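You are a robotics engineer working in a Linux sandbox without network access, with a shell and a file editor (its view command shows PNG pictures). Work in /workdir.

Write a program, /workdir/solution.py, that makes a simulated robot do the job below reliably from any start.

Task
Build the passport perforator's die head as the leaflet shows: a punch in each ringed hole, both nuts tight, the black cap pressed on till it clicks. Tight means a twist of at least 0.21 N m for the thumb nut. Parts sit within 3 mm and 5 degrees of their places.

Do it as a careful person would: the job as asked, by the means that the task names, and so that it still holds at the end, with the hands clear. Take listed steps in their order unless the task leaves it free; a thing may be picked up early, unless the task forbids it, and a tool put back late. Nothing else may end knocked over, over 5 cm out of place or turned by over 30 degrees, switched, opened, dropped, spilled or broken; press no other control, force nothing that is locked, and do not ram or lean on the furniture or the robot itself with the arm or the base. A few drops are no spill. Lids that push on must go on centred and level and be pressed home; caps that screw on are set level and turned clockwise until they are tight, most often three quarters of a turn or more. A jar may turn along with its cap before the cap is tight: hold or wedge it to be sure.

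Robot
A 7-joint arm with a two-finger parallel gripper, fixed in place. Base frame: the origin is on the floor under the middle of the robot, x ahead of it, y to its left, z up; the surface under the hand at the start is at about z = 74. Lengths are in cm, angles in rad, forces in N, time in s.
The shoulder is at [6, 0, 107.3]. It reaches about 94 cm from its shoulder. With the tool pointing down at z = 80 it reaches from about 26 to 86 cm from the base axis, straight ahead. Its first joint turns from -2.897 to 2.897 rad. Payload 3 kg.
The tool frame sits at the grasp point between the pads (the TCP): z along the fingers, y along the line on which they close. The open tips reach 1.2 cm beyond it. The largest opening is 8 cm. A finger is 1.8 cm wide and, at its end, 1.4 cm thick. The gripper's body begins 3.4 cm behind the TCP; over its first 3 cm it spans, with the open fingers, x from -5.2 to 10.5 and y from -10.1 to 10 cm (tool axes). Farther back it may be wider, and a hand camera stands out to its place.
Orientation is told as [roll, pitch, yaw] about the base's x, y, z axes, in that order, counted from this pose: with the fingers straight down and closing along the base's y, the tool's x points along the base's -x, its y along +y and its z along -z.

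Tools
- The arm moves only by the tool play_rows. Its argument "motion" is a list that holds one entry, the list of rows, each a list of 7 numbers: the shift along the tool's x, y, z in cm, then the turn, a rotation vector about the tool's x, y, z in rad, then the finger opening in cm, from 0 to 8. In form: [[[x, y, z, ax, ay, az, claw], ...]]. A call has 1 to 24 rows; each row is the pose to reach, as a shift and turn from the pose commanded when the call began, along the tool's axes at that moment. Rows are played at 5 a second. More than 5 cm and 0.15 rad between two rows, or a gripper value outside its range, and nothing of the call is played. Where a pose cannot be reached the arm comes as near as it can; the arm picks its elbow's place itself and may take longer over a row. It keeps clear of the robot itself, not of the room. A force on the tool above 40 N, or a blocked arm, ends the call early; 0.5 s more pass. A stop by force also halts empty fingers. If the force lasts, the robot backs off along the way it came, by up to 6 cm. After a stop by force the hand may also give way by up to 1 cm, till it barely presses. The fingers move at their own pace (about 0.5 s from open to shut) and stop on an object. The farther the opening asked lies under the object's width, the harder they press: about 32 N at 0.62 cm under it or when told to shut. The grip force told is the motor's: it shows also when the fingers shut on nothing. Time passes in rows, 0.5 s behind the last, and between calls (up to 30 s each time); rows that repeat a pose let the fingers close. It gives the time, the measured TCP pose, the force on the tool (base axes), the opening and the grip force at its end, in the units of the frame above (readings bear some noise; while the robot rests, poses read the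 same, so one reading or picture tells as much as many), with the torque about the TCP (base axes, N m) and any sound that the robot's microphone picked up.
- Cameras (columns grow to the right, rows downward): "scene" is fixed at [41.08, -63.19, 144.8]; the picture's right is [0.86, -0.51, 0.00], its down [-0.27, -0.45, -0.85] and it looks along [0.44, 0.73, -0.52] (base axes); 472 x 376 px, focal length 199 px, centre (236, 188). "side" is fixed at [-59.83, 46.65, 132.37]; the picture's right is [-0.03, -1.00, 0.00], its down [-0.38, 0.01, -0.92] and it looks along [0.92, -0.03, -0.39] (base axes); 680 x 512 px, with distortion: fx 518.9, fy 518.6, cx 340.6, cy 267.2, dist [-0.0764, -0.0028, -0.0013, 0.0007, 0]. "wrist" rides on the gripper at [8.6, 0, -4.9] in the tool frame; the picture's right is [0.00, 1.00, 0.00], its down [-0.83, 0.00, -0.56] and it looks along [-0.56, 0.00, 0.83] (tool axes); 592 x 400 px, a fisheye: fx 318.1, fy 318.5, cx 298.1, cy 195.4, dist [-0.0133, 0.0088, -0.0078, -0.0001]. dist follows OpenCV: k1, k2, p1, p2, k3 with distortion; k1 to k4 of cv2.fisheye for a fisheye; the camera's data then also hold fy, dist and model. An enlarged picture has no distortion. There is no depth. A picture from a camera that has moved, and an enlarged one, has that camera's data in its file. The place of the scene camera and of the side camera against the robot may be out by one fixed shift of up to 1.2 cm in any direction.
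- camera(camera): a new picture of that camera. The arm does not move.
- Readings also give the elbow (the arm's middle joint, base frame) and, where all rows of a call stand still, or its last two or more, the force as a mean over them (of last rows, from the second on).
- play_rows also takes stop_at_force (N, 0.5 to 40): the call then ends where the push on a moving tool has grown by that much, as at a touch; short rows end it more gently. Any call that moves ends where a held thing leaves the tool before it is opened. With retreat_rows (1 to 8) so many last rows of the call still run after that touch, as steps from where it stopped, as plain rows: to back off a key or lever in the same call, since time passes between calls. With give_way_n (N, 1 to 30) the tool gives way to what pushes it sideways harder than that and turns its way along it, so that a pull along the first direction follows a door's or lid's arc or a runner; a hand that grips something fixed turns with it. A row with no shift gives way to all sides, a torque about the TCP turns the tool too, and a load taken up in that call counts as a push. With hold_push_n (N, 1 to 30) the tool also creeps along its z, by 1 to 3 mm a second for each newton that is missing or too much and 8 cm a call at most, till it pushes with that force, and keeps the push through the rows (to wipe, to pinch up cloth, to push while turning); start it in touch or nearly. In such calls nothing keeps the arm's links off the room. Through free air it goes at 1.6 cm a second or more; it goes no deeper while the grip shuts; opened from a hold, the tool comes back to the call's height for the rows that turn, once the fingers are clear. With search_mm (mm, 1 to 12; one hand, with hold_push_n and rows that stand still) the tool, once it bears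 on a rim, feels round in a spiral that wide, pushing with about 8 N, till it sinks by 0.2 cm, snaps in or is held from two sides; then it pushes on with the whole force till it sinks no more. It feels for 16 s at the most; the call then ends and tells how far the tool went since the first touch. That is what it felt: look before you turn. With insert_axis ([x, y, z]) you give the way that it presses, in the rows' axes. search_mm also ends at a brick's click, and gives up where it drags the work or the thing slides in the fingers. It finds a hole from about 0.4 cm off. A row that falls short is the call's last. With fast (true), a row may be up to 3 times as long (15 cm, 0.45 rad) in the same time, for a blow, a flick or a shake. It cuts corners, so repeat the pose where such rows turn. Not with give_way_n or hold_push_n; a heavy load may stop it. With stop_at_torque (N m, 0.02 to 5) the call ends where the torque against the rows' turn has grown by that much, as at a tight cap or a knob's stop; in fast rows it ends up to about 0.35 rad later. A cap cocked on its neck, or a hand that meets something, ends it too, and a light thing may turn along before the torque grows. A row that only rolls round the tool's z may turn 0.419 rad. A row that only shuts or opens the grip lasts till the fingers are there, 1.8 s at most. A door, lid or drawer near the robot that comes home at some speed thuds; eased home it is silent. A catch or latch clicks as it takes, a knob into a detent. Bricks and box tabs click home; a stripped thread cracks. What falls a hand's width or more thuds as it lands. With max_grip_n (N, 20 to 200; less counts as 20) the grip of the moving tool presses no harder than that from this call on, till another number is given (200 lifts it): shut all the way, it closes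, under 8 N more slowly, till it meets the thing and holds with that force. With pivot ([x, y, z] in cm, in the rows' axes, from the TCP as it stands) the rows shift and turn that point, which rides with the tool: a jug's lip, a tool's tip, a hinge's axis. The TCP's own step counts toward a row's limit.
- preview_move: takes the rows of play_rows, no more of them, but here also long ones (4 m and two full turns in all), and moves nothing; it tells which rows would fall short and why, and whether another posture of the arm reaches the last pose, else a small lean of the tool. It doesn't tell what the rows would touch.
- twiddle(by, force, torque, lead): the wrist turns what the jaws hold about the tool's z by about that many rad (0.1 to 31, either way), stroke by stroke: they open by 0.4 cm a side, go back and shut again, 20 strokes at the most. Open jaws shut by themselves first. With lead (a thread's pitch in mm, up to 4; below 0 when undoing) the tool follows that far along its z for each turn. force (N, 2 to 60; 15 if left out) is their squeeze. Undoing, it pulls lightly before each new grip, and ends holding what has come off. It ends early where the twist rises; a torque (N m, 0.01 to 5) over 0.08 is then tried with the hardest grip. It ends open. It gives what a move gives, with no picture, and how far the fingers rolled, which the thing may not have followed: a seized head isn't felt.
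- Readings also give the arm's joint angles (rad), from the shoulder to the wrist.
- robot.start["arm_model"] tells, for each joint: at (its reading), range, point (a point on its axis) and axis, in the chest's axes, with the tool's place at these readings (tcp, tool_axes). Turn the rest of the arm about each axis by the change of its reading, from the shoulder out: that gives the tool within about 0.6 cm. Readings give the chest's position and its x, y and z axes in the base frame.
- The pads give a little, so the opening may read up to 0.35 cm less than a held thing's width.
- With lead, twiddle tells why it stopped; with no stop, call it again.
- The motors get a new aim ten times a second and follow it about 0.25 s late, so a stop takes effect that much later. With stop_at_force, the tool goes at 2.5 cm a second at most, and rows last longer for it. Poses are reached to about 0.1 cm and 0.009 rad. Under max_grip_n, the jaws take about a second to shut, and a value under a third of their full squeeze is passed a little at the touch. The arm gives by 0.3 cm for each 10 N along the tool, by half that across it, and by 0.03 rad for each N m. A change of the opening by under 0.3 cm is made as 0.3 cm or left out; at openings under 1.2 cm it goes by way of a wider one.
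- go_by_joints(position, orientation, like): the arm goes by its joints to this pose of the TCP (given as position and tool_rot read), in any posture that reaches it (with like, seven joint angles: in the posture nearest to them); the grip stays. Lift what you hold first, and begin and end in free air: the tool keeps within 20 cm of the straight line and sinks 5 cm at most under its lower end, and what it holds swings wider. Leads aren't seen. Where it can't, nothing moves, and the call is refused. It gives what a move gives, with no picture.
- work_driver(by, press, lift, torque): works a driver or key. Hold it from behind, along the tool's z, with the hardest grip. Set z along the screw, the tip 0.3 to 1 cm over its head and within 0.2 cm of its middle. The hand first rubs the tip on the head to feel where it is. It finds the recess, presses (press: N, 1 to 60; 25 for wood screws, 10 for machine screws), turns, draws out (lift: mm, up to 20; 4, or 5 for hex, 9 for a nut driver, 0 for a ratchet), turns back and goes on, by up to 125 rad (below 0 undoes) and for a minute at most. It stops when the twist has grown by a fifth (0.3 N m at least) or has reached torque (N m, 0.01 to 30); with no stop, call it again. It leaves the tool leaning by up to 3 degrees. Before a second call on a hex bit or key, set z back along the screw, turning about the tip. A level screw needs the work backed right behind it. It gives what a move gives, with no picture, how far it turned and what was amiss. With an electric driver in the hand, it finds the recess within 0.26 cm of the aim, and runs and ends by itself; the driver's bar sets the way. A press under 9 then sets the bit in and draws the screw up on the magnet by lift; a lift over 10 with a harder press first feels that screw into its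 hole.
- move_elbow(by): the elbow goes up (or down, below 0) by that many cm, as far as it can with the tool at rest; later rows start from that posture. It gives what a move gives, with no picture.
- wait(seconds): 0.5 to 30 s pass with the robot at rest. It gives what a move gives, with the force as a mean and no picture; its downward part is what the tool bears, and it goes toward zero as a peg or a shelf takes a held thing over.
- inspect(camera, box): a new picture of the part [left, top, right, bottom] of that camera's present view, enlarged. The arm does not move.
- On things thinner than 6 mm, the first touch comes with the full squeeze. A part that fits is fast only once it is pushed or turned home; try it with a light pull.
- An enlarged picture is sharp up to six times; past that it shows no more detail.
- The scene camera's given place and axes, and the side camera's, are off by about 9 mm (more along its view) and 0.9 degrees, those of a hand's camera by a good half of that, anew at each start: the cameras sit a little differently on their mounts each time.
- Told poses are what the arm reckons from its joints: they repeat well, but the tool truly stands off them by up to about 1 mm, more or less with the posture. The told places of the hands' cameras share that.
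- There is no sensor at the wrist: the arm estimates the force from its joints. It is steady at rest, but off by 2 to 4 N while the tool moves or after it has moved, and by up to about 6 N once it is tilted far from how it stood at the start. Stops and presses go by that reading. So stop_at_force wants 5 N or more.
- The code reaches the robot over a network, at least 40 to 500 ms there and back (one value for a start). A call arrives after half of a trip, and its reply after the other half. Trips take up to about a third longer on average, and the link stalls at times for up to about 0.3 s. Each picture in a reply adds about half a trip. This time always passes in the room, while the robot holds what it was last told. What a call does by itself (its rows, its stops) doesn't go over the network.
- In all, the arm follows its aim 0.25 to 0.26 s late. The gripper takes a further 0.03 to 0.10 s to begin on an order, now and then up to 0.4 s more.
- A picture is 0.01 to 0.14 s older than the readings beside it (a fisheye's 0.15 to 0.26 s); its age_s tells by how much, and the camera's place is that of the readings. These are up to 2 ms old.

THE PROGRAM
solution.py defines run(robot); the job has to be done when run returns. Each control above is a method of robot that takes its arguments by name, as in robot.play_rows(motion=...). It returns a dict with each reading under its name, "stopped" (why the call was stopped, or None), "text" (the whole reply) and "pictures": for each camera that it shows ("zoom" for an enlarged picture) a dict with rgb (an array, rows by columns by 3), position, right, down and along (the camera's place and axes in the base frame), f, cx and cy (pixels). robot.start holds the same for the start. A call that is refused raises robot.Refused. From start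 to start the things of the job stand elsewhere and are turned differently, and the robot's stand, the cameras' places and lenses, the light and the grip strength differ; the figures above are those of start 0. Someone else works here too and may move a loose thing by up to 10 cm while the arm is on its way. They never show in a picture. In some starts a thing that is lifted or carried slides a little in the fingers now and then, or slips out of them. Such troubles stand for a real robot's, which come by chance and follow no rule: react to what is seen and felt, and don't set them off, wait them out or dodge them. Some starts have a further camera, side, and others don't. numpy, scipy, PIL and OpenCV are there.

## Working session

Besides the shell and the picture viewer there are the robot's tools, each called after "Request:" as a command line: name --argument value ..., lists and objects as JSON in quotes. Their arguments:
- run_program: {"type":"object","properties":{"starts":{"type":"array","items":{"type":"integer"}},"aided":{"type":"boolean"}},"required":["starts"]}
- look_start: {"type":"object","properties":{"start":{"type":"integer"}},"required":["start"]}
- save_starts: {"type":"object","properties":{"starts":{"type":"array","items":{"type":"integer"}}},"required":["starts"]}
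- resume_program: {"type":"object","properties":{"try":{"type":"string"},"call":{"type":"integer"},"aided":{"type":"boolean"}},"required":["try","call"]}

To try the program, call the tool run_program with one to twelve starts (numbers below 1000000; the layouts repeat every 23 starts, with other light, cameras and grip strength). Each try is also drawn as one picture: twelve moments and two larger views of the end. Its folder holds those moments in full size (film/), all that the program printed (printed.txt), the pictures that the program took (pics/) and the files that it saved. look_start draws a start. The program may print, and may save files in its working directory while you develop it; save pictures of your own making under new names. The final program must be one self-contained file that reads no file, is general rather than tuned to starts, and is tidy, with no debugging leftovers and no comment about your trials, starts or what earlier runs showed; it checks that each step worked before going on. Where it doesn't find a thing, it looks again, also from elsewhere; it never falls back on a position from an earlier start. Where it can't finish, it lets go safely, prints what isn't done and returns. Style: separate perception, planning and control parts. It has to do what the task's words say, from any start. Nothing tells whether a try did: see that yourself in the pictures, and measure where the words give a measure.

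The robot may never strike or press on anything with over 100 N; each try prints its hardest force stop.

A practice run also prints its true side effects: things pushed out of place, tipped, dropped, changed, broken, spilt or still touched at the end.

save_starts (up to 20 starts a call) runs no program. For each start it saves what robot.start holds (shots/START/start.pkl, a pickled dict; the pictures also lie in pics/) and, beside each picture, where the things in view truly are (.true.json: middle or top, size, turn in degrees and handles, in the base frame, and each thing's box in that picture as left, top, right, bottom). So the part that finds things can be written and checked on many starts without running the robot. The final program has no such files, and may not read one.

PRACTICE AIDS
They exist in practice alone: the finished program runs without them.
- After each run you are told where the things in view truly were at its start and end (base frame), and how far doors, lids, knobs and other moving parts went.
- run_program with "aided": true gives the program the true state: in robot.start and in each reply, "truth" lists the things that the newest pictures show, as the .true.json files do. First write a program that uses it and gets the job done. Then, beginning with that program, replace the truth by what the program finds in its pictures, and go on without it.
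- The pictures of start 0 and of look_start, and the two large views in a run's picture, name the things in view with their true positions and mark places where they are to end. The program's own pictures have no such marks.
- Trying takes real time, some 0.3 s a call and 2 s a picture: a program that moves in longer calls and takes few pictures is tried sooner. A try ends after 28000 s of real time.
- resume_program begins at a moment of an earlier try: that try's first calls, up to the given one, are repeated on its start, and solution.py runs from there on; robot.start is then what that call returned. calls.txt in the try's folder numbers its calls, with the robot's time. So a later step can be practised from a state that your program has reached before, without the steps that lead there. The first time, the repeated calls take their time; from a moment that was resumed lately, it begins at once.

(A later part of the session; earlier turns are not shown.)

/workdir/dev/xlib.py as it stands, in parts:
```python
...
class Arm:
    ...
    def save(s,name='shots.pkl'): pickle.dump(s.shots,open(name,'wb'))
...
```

```bash
cd /workdir; cmp solution.py tmp/solution_053_clean.py && echo same; ls; ls -d */053* 2>/dev/null | head -20; find . -maxdepth 3 -name '053*' | head -20
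```

```text
same
dev
pics
runs
shots
solution.py
src
start0
tmp
runs/053_start115
runs/053_start116
runs/053_start117
runs/053_start118
runs/053_start119
runs/053_start120
runs/053_start121
runs/053_start122
runs/053_start123
runs/053_start124
./runs/053_start118
./runs/053_start117
./runs/053_start122
./runs/053_start115
./runs/053_start124
./runs/053_start119
./runs/053_start120
./runs/053_start116
./runs/053_start123
./runs/053_start121
```

```bash
cd /workdir; ls runs/053_start115; ls runs/053_start115/film | head -30; python3 -c "
from PIL import Image
im=Image.open('runs/053_start115/film.png'); print(im.size)
"; for s in 115 116 117 118 119 120 121 122 123 124; do echo == $s; cat runs/053_start$s/printed.txt | tail -5; wc -l runs/053_start$s/calls.txt; done
```

```text
calls.txt
film
film.png
pics
printed.txt
solution.py
00_0s.png
01_39s.png
02_92s.png
03_137s.png
04_177s.png
05_259s.png
06_320s.png
07_447s.png
08_551s.png
09_782s.png
10_916s.png
11_1067s.png
(1280, 1000)
== 115
The die head is built.
482 runs/053_start115/calls.txt
== 116
The die head is built.
442 runs/053_start116/calls.txt
== 117
The die head is built.
438 runs/053_start117/calls.txt
== 118
The die head is built.
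585 runs/053_start118/calls.txt
== 119
The die head is built.
499 runs/053_start119/calls.txt
== 120
The die head is built.
437 runs/053_start120/calls.txt
== 121
The die head is built.
464 runs/053_start121/calls.txt
== 122
The die head is built.
524 runs/053_start122/calls.txt
== 123
The die head is built.
447 runs/053_start123/calls.txt
== 124
The die head is built.
471 runs/053_start124/calls.txt
```

```bash
cd /workdir; python3 -c "
from PIL import Image, ImageDraw
ims=[]
for s in [115,119,120,121,123,124]:
    im=Image.open(f'runs/053_start{s}/film.png').convert('RGB').crop((0,600,1280,1000))
    ImageDraw.Draw(im).text((5,380),str(s),fill=(255,0,0))
    ims.append(im)
for k in range(2):
    W=Image.new('RGB',(1280,1200))
    for i,im in enumerate(ims[3*k:3*k+3]): W.paste(im,(0,400*i))
    W.save(f'tmp/ends053_{k}.png')
"; for s in 115 119 120 121 123; do ls runs/053_start$s/pics | tail -4; done
```

```text
517_zoom.json
517_zoom.png
524_wrist.json
524_wrist.png
533_zoom.json
533_zoom.png
542_wrist.json
542_wrist.png
469_zoom.json
469_zoom.png
476_wrist.json
476_wrist.png
494_zoom.json
494_zoom.png
503_wrist.json
503_wrist.png
479_zoom.json
479_zoom.png
489_wrist.json
489_wrist.png
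```

View /workdir/tmp/ends053_0.png

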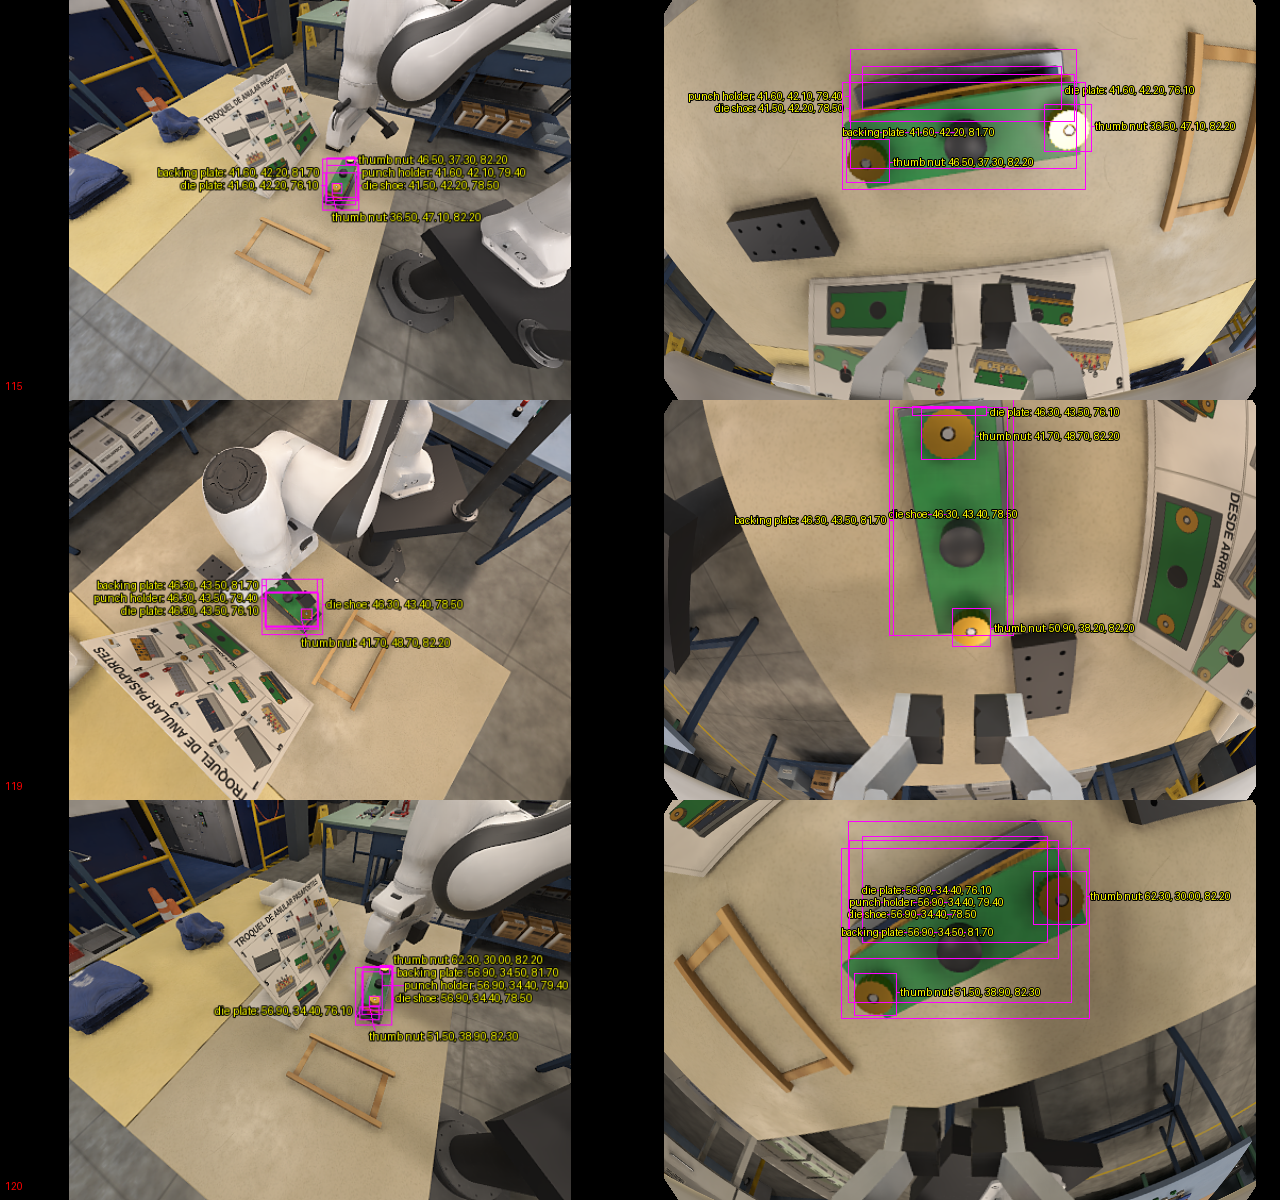

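View /workdir/tmp/ends053_1.png

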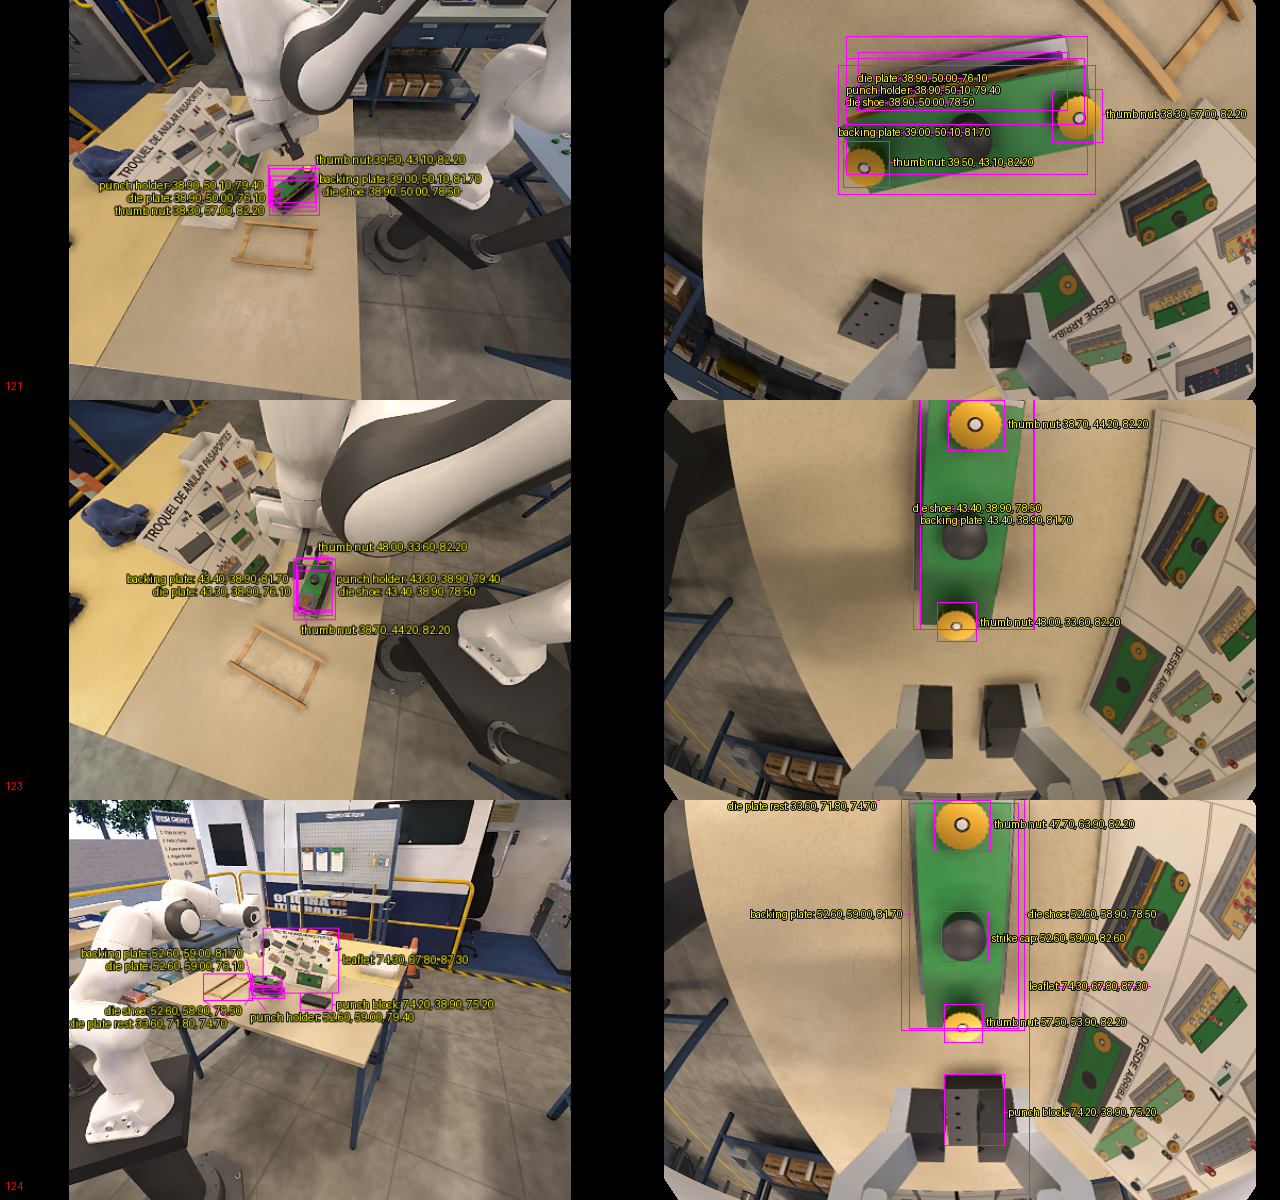

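```bash
cd /workdir; head -30 runs/053_start118/calls.txt | cut -c1-250; for s in 115 116 117 118 119 120 121 122 123 124; do echo == $s; grep -i -E "thud|left the|leaves|slid|stopped|force|click" runs/053_start$s/calls.txt | cut -c1-200 | awk '{print}' | head -0; awk '{print $3}' runs/053_start$s/calls.txt | sort | uniq -c | sort -rn | head -0; done; tail -5 runs/053_start118/calls.txt | cut -c1-250
```

```text
1 0.1 s camera
2 2.2 s go_by_joints
3 2.3 s camera
4 3.9 s go_by_joints
5 4.0 s camera
6 5.6 s go_by_joints
7 5.7 s camera
8 7.3 s go_by_joints
9 7.4 s camera
10 9.6 s go_by_joints
11 9.7 s camera
12 11.9 s go_by_joints
13 12.0 s camera
14 14.5 s go_by_joints
15 14.6 s camera
16 16.0 s go_by_joints
17 16.1 s camera
18 18.3 s go_by_joints
19 18.4 s camera
20 20.5 s go_by_joints
21 20.6 s camera
22 22.9 s go_by_joints
23 22.9 s camera
24 24.4 s go_by_joints
25 24.5 s camera
26 27.5 s go_by_joints
27 27.6 s camera
28 29.8 s go_by_joints
29 29.9 s camera
30 31.4 s go_by_joints
== 115
== 116
== 117
== 118
== 119
== 120
== 121
== 122
== 123
== 124
581 1194.3 s play_rows
582 1195.5 s play_rows
583 1196.5 s play_rows
584 1197.2 s play_rows
585 1198.7 s play_rows
```

```bash
cd /workdir; ls dev; wc -l src/*
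```

```text
__pycache__
before_plate.py
build.sh
calls.py
cfg.json
clean.py
corpus.py
data.py
ed.py
lib.py
m0.py
pic.py
pics.py
rec.py
slips.py
stops.py
sum.sh
tr.sh
wrap.py
x1.py
xlib.py
     6 src/00_head.py
   111 src/10_geometry.py
   315 src/20_parts.py
   111 src/30_views.py
   174 src/35_fit.py
    72 src/37_calib.py
   101 src/40_detect.py
   354 src/45_scene.py
    91 src/50_kinematics.py
   434 src/55_plan.py
   140 src/60_arm.py
   588 src/70_job.py
  2497 total
```

```bash
cd /workdir; cat dev/slips.py | head -40; python3 - <<'E'
import re
for s in range(115,125):
    L=[l.split() for l in open(f'runs/053_start{s}/calls.txt')]
    m={'camera':'c','go_by_joints':'g','play_rows':'p','inspect':'i','twiddle':'T','wait':'w','preview_move':'v','move_elbow':'e'}
    print(s,''.join(m.get(l[3],'?') for l in L)[44:])
E
```

```text
"slips.py prefix...: where held things left the tool"
import sys; sys.path.insert(0,'/workdir/dev')
import rec,glob,numpy as np
np.set_printoptions(precision=1,suppress=True,linewidth=200)
for p in sys.argv[1:]:
  for d in sorted(glob.glob('/workdir/runs/'+p+'*')):
    try: L=rec.load(d)
    except FileNotFoundError: continue
    g=None; k=0
    for i,(n,kw,r,t) in enumerate(L):
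        if 'position' not in r: continue
        if n=='play_rows' and len(kw['motion'][0])==1 and kw['motion'][0][0][6]==0 and r['finger_gap']>.5: g=(i,r['time'],np.array(r['position']),r['finger_gap']); k+=1
        if 'left the tool' in (r.get('stopped') or '') and g: print(d[-11:],'pick',k,'call',i,'gap',g[3],'dt %.1f'%(r['time']-g[1]),'from',g[2],'at',np.array(r['position']),'dist %.1f'%np.linalg.norm(np.array(r['position'])-g[2]))
115 ppcpppppcppppcpcppppppcippppppppcpcppppppcippppppppppcpcpppppppcppppcpppppppcpcpppppppgpcippppppcippgcppppppcipppppppcipcppppppcippppppcipcppppppcippppppcipcppppppcippppppppcipcppppppcippppppppcipcppppppcipppppppcipcppppppcippppppcipgcppppppcpcpgcpcppgpppppcpcpcpgcppgcppppppppgpcppppcppppcppcpppppppgpcippppppcpcppppppcippppppcpcipppppppppppppppppppgcipcipppgppppppppppppppppppgpcipcipTpcipppppcipcipTpcipppppcipcppppppcippppppcppppppppp
116 pppcppppcpppcpcppppppcippppppppcpgcppppppcipppppppppcpcppppppcppppcpppcpcppppppcippppppcipcppppppcipppppppcipcppppppcippppppppcipcppppppcipppppppppcipcppppppcippppppcipcppppppcippppppppcipcppppppcippppppppcipgcppppppcipppppppcippgcppppppcppppppcppppcpcppppppcippppppcpcppppppcippppppcpcipppppppppppppppppppgcipcipppgppppppppppppppppppppgpcipcipTpgcipppppcipcipTpcipppppgcipcppppppcippppppppcppppppp
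117 pcppppppcppppcpcppppppcippppppppcpcppppppcipppppppcpcppppppgcpppppcpppcpcppppppcippppppppcipcppppppcipppppppcipcppppppcipppppppcipcppppppcippppppcipcppppppcippppppcipcppppppcippppppcipcppppppcippppppcipcppppppcippppppcipcppppppcppppppcppppcpcppppppcippppppcpcppppppcippppppppcpcippgppppppppppppppppppgpcipcipppgppppppppppppppppppppgpcipcipTpcipppppgcipcipTpcipppppcipcppppppcippppppppcppppppppp
118 ppgcppppcpppppcpcppppppcippppppppppppppcpcppppppcipppppppcpcppppppcppppcpppcppcppppppcipppppppcipcppppppcippppppppppppppcipcppppppcipppppppppppppcipppppppppppcpppppcpppppppgpcippppppppcipcpppppppppcpcpcpcppcipppppppcippppppppcipgcppppppcippppppppcipcppppppcippppppppppcipcppcpcpcpcppgcippppppcippppppppcipcpipipgipgipppgppppppcpppppgcpcpcpcpcipppppcpppppgcippppppcippppppcippgcppppppgcppppppcppppcpcppppppcippppppppcpcppppppcippppppcpcipppppppppppppppppgcipcipppgppppppppppppppppppppgpcipcipTpcipppppcipcipTpcipppppcipcppppppcippppppcppppppp
119 pcpcpcpcppcppppppcppppcppppcpcppppppcipppppppcpcppppppcipppppppcpcppppppcppppcpppppppppcpcpppppppgcpcpgcpcpcppppppcippppppppcipcppppppcippppppppcipcppppppcippppppppcipcppppppcippppppcipcppppppcippppppppcipcppppppcippppppcipcppppppcippppppppcipcppppppcipppppppcipcpppppppppcpcpcpgcpcppppppcppppcppppcpcppppppcippppppppcpgcppppppcipppppppcpcippgppppppppppppppppppppgpcipcipppgppppppppppppppppppppgpcipcipTpcipppppcipcipTpcipppppcipgcppppppcippppppppcppppppp
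120 pppcppppcppppcpcppppppcipppppppppcpcppppppcippppppppcppgcppppppcppppcpppcpcppppppcippppppcipcppppppcippppppcipcppppppcipppppppcipcppppppcippppppppcipcppppppcippppppcipcppppppcippppppppcipcppppppcippppppcipcpppppppcippppppcipcppppppcppppppcppppcpcppppppcippppppcpcppppppcippppppppcpcippppppppppppppppppppgcipcipppgppppppppppppppppppgpcipcipTpcipppppcipcipTpcipppppcippcpppppppgpcippppppcppppppp
121 ppgcppppppcppcpppppcpppcppcppppppcipppppppcpcppppppcipppppppcpcppppppcpppppcpppppcpcppppppcippppppcipcppppppcippppppcipcppppppcippppppcipcppppppcipppppppcipcppppppcippppppcipcppppppcippppppcipcppppppcippppppcipcppppppcippppppcippgcpppppppgcppppcppppcpcppppppcippppppcpcppppppppgcpcpcpcpcpppppppgpcipppppppcpcippppppppppppppppppppgpcipcipppgppppppppppppppppppppgpcipcipTpcipppppcipcipTpcipppppcipcppppppcippppppppcppppppp
122 ppgcppppppcpppppcpcppppppcippppppppcpcpppppppppcpcpcpcpcppppppcippppppppppcpcppppppcppppcpppcppcpppppppgpcippppppppcipcppppppcippppppcipcppppppcippppppppcipcppppppcippppppcipcppppppcippppppcipcppppppcipppppppcipcppppppcippppppppppppppcippppppppppppcippcpcpcpcpcippppppppcippppppcippgpcppppppcippppppppcipcppppppcppppcppcppppppcppppcpcppppppcipppppppcpcppppppcippppppppcpcippgpppppppppppppppppppcipcipppgppppppppppppppppppgpcipcipTpgcipppppcipcipTpcipppppcipcppppppcippppppcppppppp
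123 cpppppcppppppgcppppppcppppcpcppppppcippppppppcpgcppppppcipppppppcpgcppppppcppppppcpppcpcpppppppcippppppcipcppppppcippppppppcipcppppppcippppppcipcppppppcippppppcipcppppppcippppppcipcppppppcipppppppcipcppppppcippppppcipcppppppcipppppppcipcppppppcppppppcppppcpcppppppcippppppcpcppppppcippppppppcpcipppppppppppppppppppgcipcipppgppppppppppppppppppgpcipcipTpcipppppcipcipTpcipppppcipgcppppppcippppppppcppppppp
124 pppcppppppcppppppcppppcppcppppppcppppcppgcppppppcipppppppcpcppppppcippppppppcpcppppppcppppcpppcpcppppppcippppppppcipcppppppcipppppppcipcppppppcippppppppcipcppppppcippppppppcipcppppppcippppppppcipcppppppcippppppppcipcppppppcippppppppcipcppppppcippppppppcipcppppppcppppppcppppcpcppppppcippppppppcpcppppppcippppppppcpcippppppppppppppppppppgpcipcipppgppppppppppppppppppppgpcipcipTpcipppppcipcipTpcipppppcipcppppppcippppppppcppppppp
```

```bash
cd /workdir; python3 -c "
from PIL import Image, ImageDraw
W=Image.new('RGB',(1280,1200))
for i,s in enumerate([118,122]):
    im=Image.open(f'runs/053_start{s}/film.png').convert('RGB').crop((0,0,1280,600))
    W.paste(im,(0,600*i))
W.save('tmp/films053.png')
"
```

```text
(no output)
```

View /workdir/tmp/films053.png

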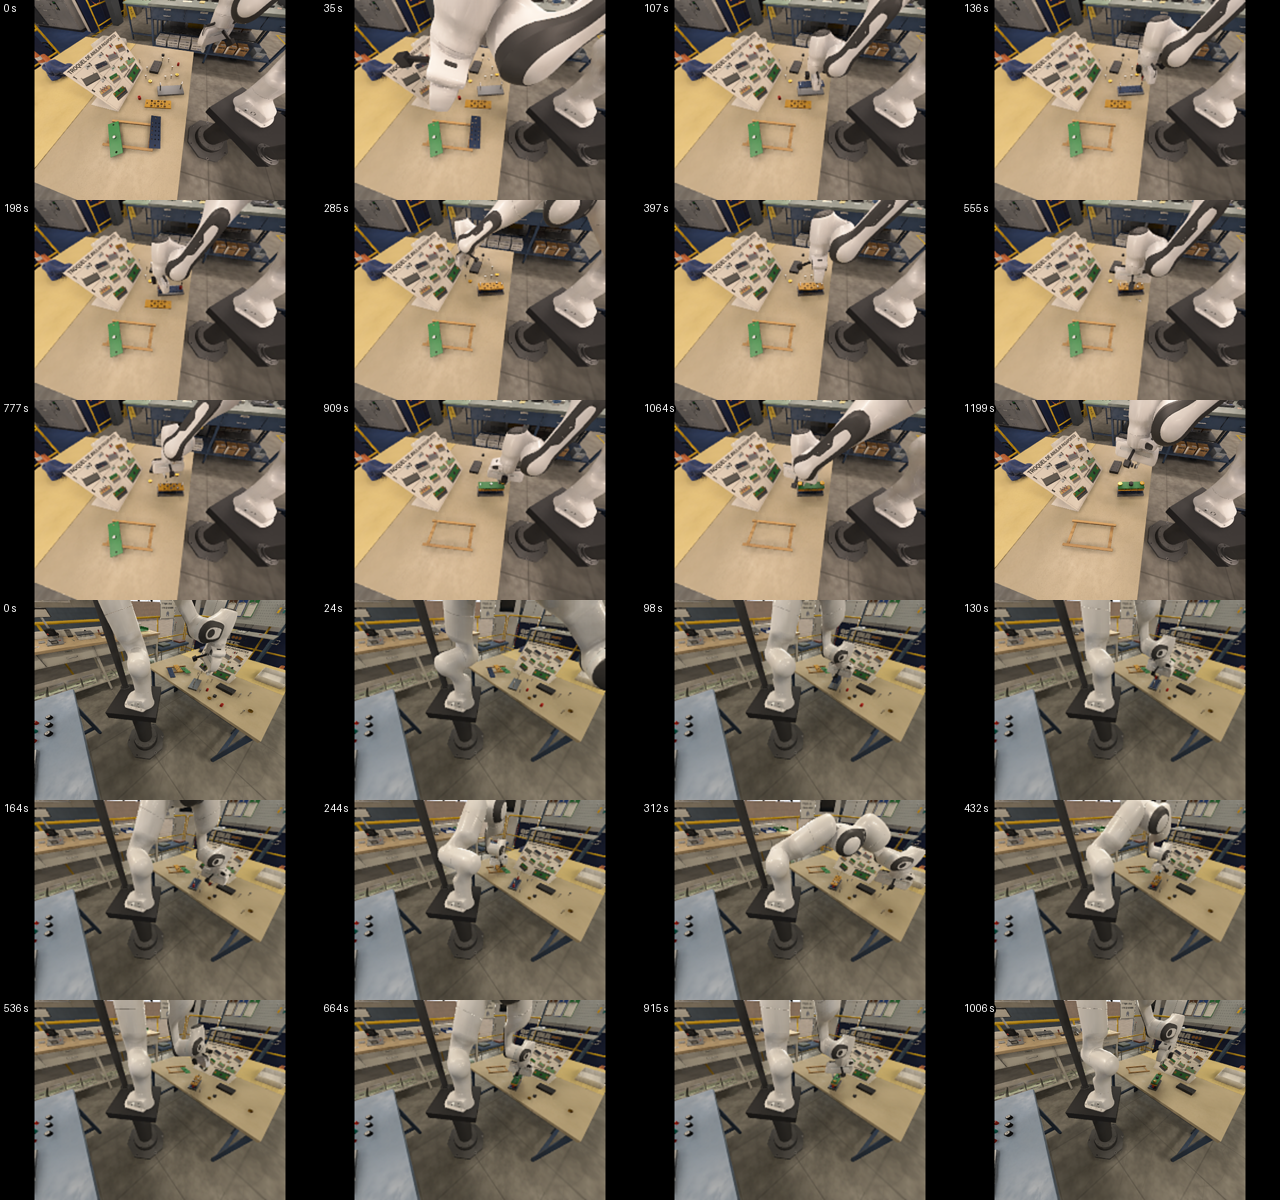

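```bash
cd /workdir; python3 - <<'E'
import re,glob,os
for s in [115,118,119,121,122]:
    L=[l.split() for l in open(f'runs/053_start{s}/calls.txt')]
    m={'camera':'c','go_by_joints':'g','play_rows':'p','inspect':'i','twiddle':'T','wait':'w','preview_move':'v','move_elbow':'e'}
    t=''.join(m.get(l[3],'?') for l in L)
    out=[]
    for k in re.finditer(r'c(?:[pg]{1,3}c){2,}',t):
        if k.start()>60: out.append((k.start()+1,k.end()))
    print(s,out, [os.path.basename(f) for f in sorted(glob.glob(f'runs/053_start{s}/pics/*.png'))][30:34])
E
grep -n "def " src/70_job.py
```

```text
115 [(286, 293), (302, 313)] ['097_wrist.png', '105_wrist.png', '106_zoom.png', '119_wrist.png']
118 [(116, 123), (242, 251), (316, 329), (378, 386)] ['105_wrist.png', '114_wrist.png', '115_zoom.png', '124_wrist.png']
119 [(143, 152), (317, 326)] ['089_wrist.png', '091_wrist.png', '100_wrist.png', '101_zoom.png']
121 [(64, 71), (323, 331)] ['096_zoom.png', '105_wrist.png', '107_wrist.png', '116_wrist.png']
122 [(92, 100), (133, 140), (297, 305)] ['098_wrist.png', '110_wrist.png', '113_wrist.png', '115_wrist.png']
8:    def __init__(self, robot):
16:    def planner(self, *but):
19:    def go(self, pose, claw=None):
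34:    def lift_elbow(self, slack):
48:    def lookout(self, pose, points, shifts):
52:        def cost(tool):
59:    def ring_views(self, ring, bearings):
70:    def stagger(self):
75:    def rise_to_sweep(self):
81:    def first_sweep(self):
95:    def survey(self):
111:    def look_round(self, place, radius=16.0, closely=False):
125:    def look_at_stack(self):
128:    def follow_hint(self):
134:    def search_table(self):
141:    def check_place(self, target):
158:    def side_views(self, thing):
168:    def pick(self, thing, use_cost, cramped=False):
188:    def take(self, thing, grasp):
205:    def drag_free(self, plate):
218:    def track_load(self, views):
236:    def release(self, retreat):
244:    def free_spots(self, thing, near):
249:    def stowing_cost(self, thing):
254:    def set_aside(self, use_cost=None):
274:    def let_go(self):
284:    def get_clear(self):
293:    def recover(self, place):
313:    def __init__(self, robot):
318:    def steps(self):
327:    def run(self):
340:    def persist(self, step):
352:    def stand_clear(self):
362:    def find_parts(self):
368:    def base(self, shape):
371:    def placing(self, seat, planner, load, turns=36):
374:    def seat_cost(self, seat, planner):
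378:    def fetch(self, seat):
395:    def make_room(self, stray):
397:        def gap(punch):
406:    def pick_any(self, parts, seat):
411:    def fill(self, last):
425:    def deliver(self, seat):
434:    def sight(self, seat):
461:    def plate_lookout(self, hover):
469:    def insert(self, seat, placing):
485:    def start_on_posts(self, mouth):
492:    def confirm(self, seat, part):
511:    def over_nut(self, nut, spin, rise=0.0):
514:    def gauge(self, nut):
523:    def strokes(self, nut, angle):
545:    def run_down(self, seat):
555:    def tighten(self, seat):
570:    def press_cap(self):
587:def run(robot):
```

```bash
cd /workdir; python3 - <<'E'
import glob,os
from PIL import Image, ImageDraw
ev=[(115,286,293),(115,302,313),(118,242,251),(118,316,329),(118,378,386),(119,143,152),(119,317,326),(121,323,331),(122,133,140),(122,297,305)]
for k in range(2):
    W=Image.new('RGB',(1480,1250))
    for r,(s,a,b) in enumerate(ev[5*k:5*k+5]):
        fs=sorted(glob.glob(f'runs/053_start{s}/pics/*_wrist.png'))
        n=lambda f:int(os.path.basename(f)[:3])
        before=[f for f in fs if n(f)<a][-1:]
        ins=[f for f in fs if a<=n(f)<=b][:3]
        for c,f in enumerate(before+ins):
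            im=Image.open(f).convert('RGB').resize((370,250),Image.LANCZOS)
            ImageDraw.Draw(im).text((30,4),f'{s} #{n(f)}',fill=(255,0,255))
            W.paste(im,(370*c,250*r))
    W.save(f'tmp/rec053_{k}.png')
E
```

```text
(no output)
```

View /workdir/tmp/rec053_0.png

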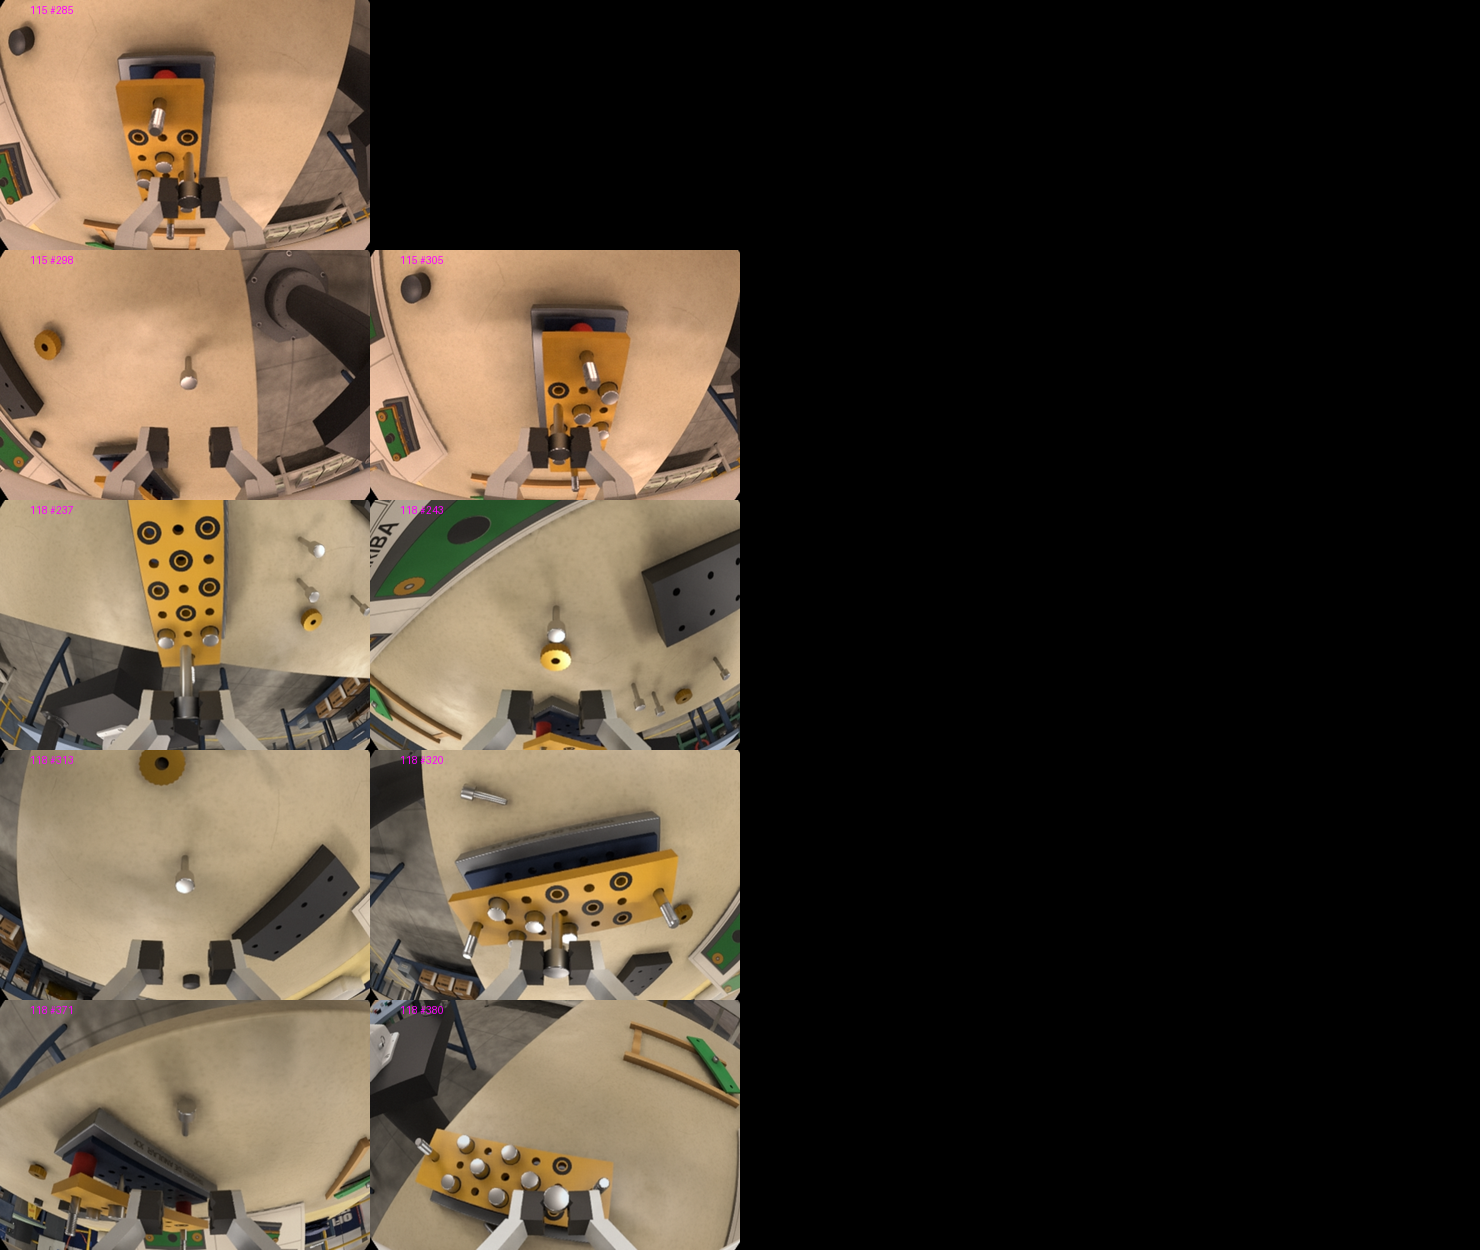

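View /workdir/tmp/rec053_1.png

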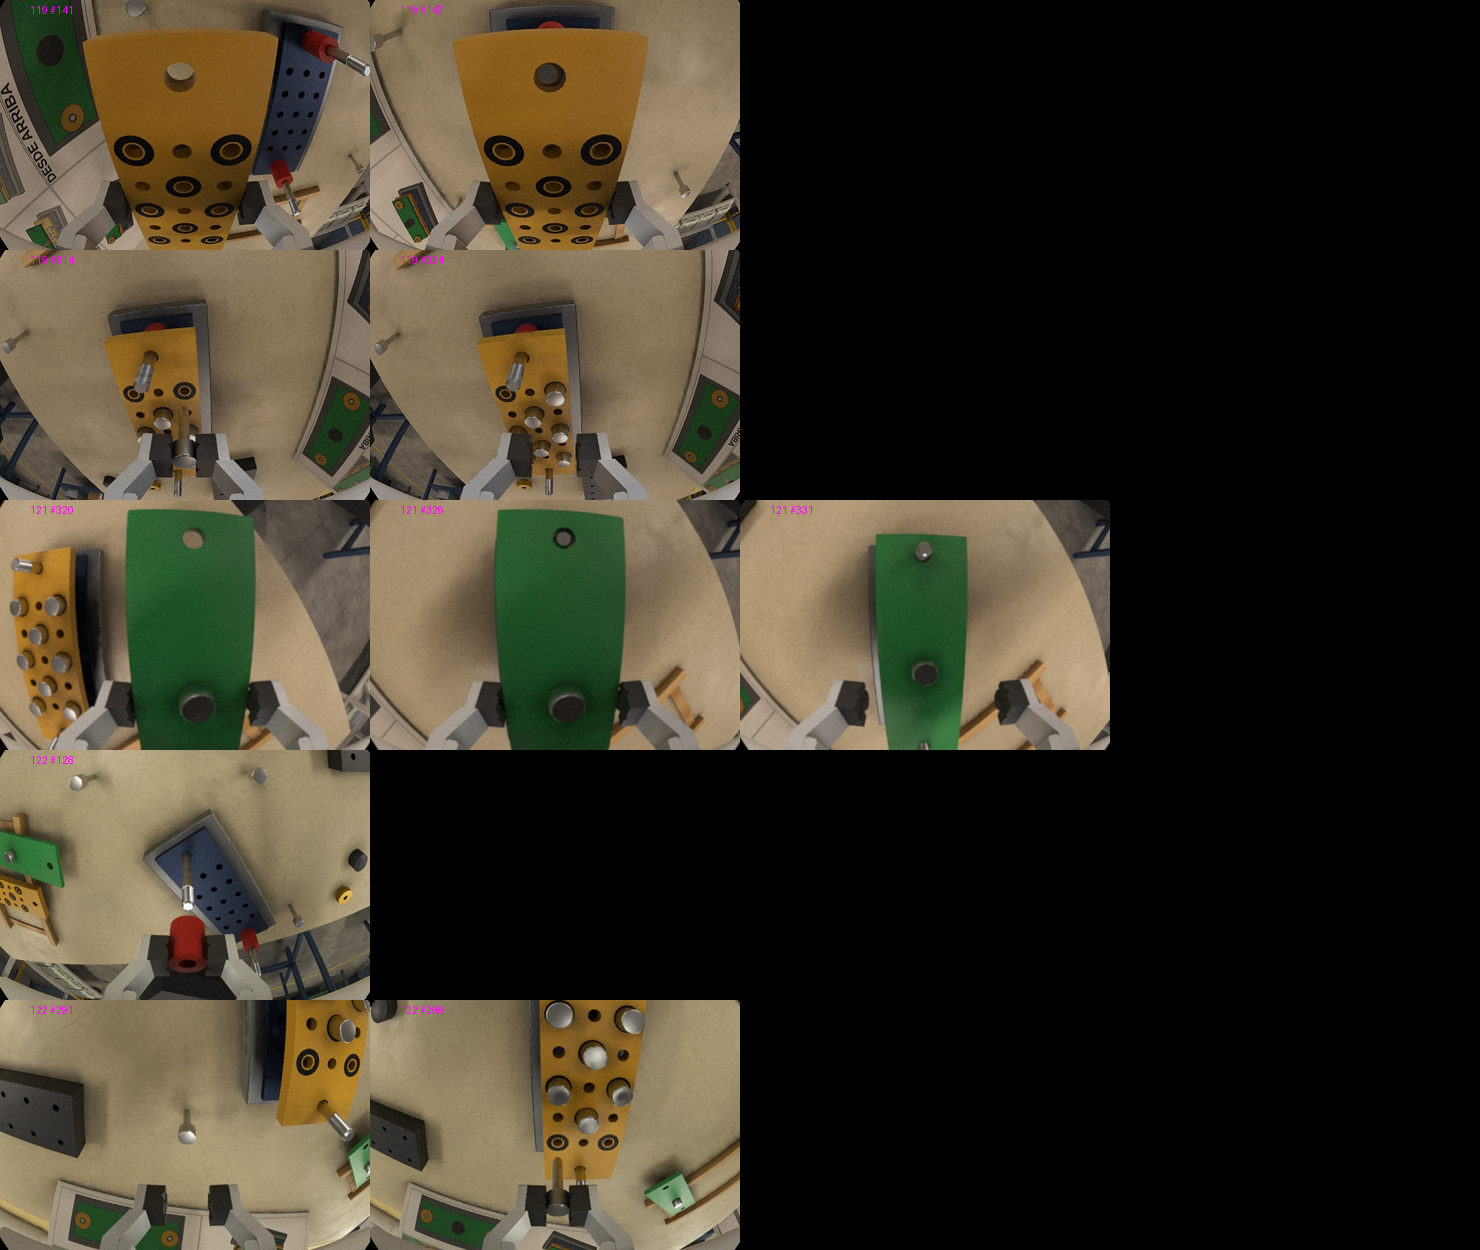

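```bash
cd /workdir; python3 - <<'E'
import glob,os
from PIL import Image, ImageDraw
ev=[(115,286,293),(115,302,313),(118,242,251),(118,316,329),(118,378,386),(119,143,152),(119,317,326),(121,323,331),(122,133,140),(122,297,305)]
for k in range(2):
    W=Image.new('RGB',(1480,1250))
    for r,(s,a,b) in enumerate(ev[5*k:5*k+5]):
        L=[l.split() for l in open(f'runs/053_start{s}/calls.txt')]
        calls=[int(l[0]) for l in L if l[3] in('camera','inspect')]
        fs=[f for f in sorted(glob.glob(f'runs/053_start{s}/pics/*.png')) if not os.path.basename(f).startswith('000')]
        print(s,len(calls),len(fs))
        d=dict(zip(calls[::-1],fs[::-1]))
        w=[c for c in calls if c in d and 'wrist' in d[c]]
        before=[c for c in w if c<a][-1:]
        ins=[c for c in w if a<=c<=b][:3]
        for c,n in enumerate(before+ins):
            im=Image.open(d[n]).convert('RGB').resize((370,250),Image.LANCZOS)
            ImageDraw.Draw(im).text((30,4),f'{s} call {n}',fill=(255,0,255))
            W.paste(im,(370*c,250*r))
    W.save(f'tmp/rec053_{k}.png')
E
```

```text
115 120 120
115 120 120
118 143 143
118 143 143
118 143 143
119 126 126
119 126 126
121 118 118
122 130 130
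122 130 130
```

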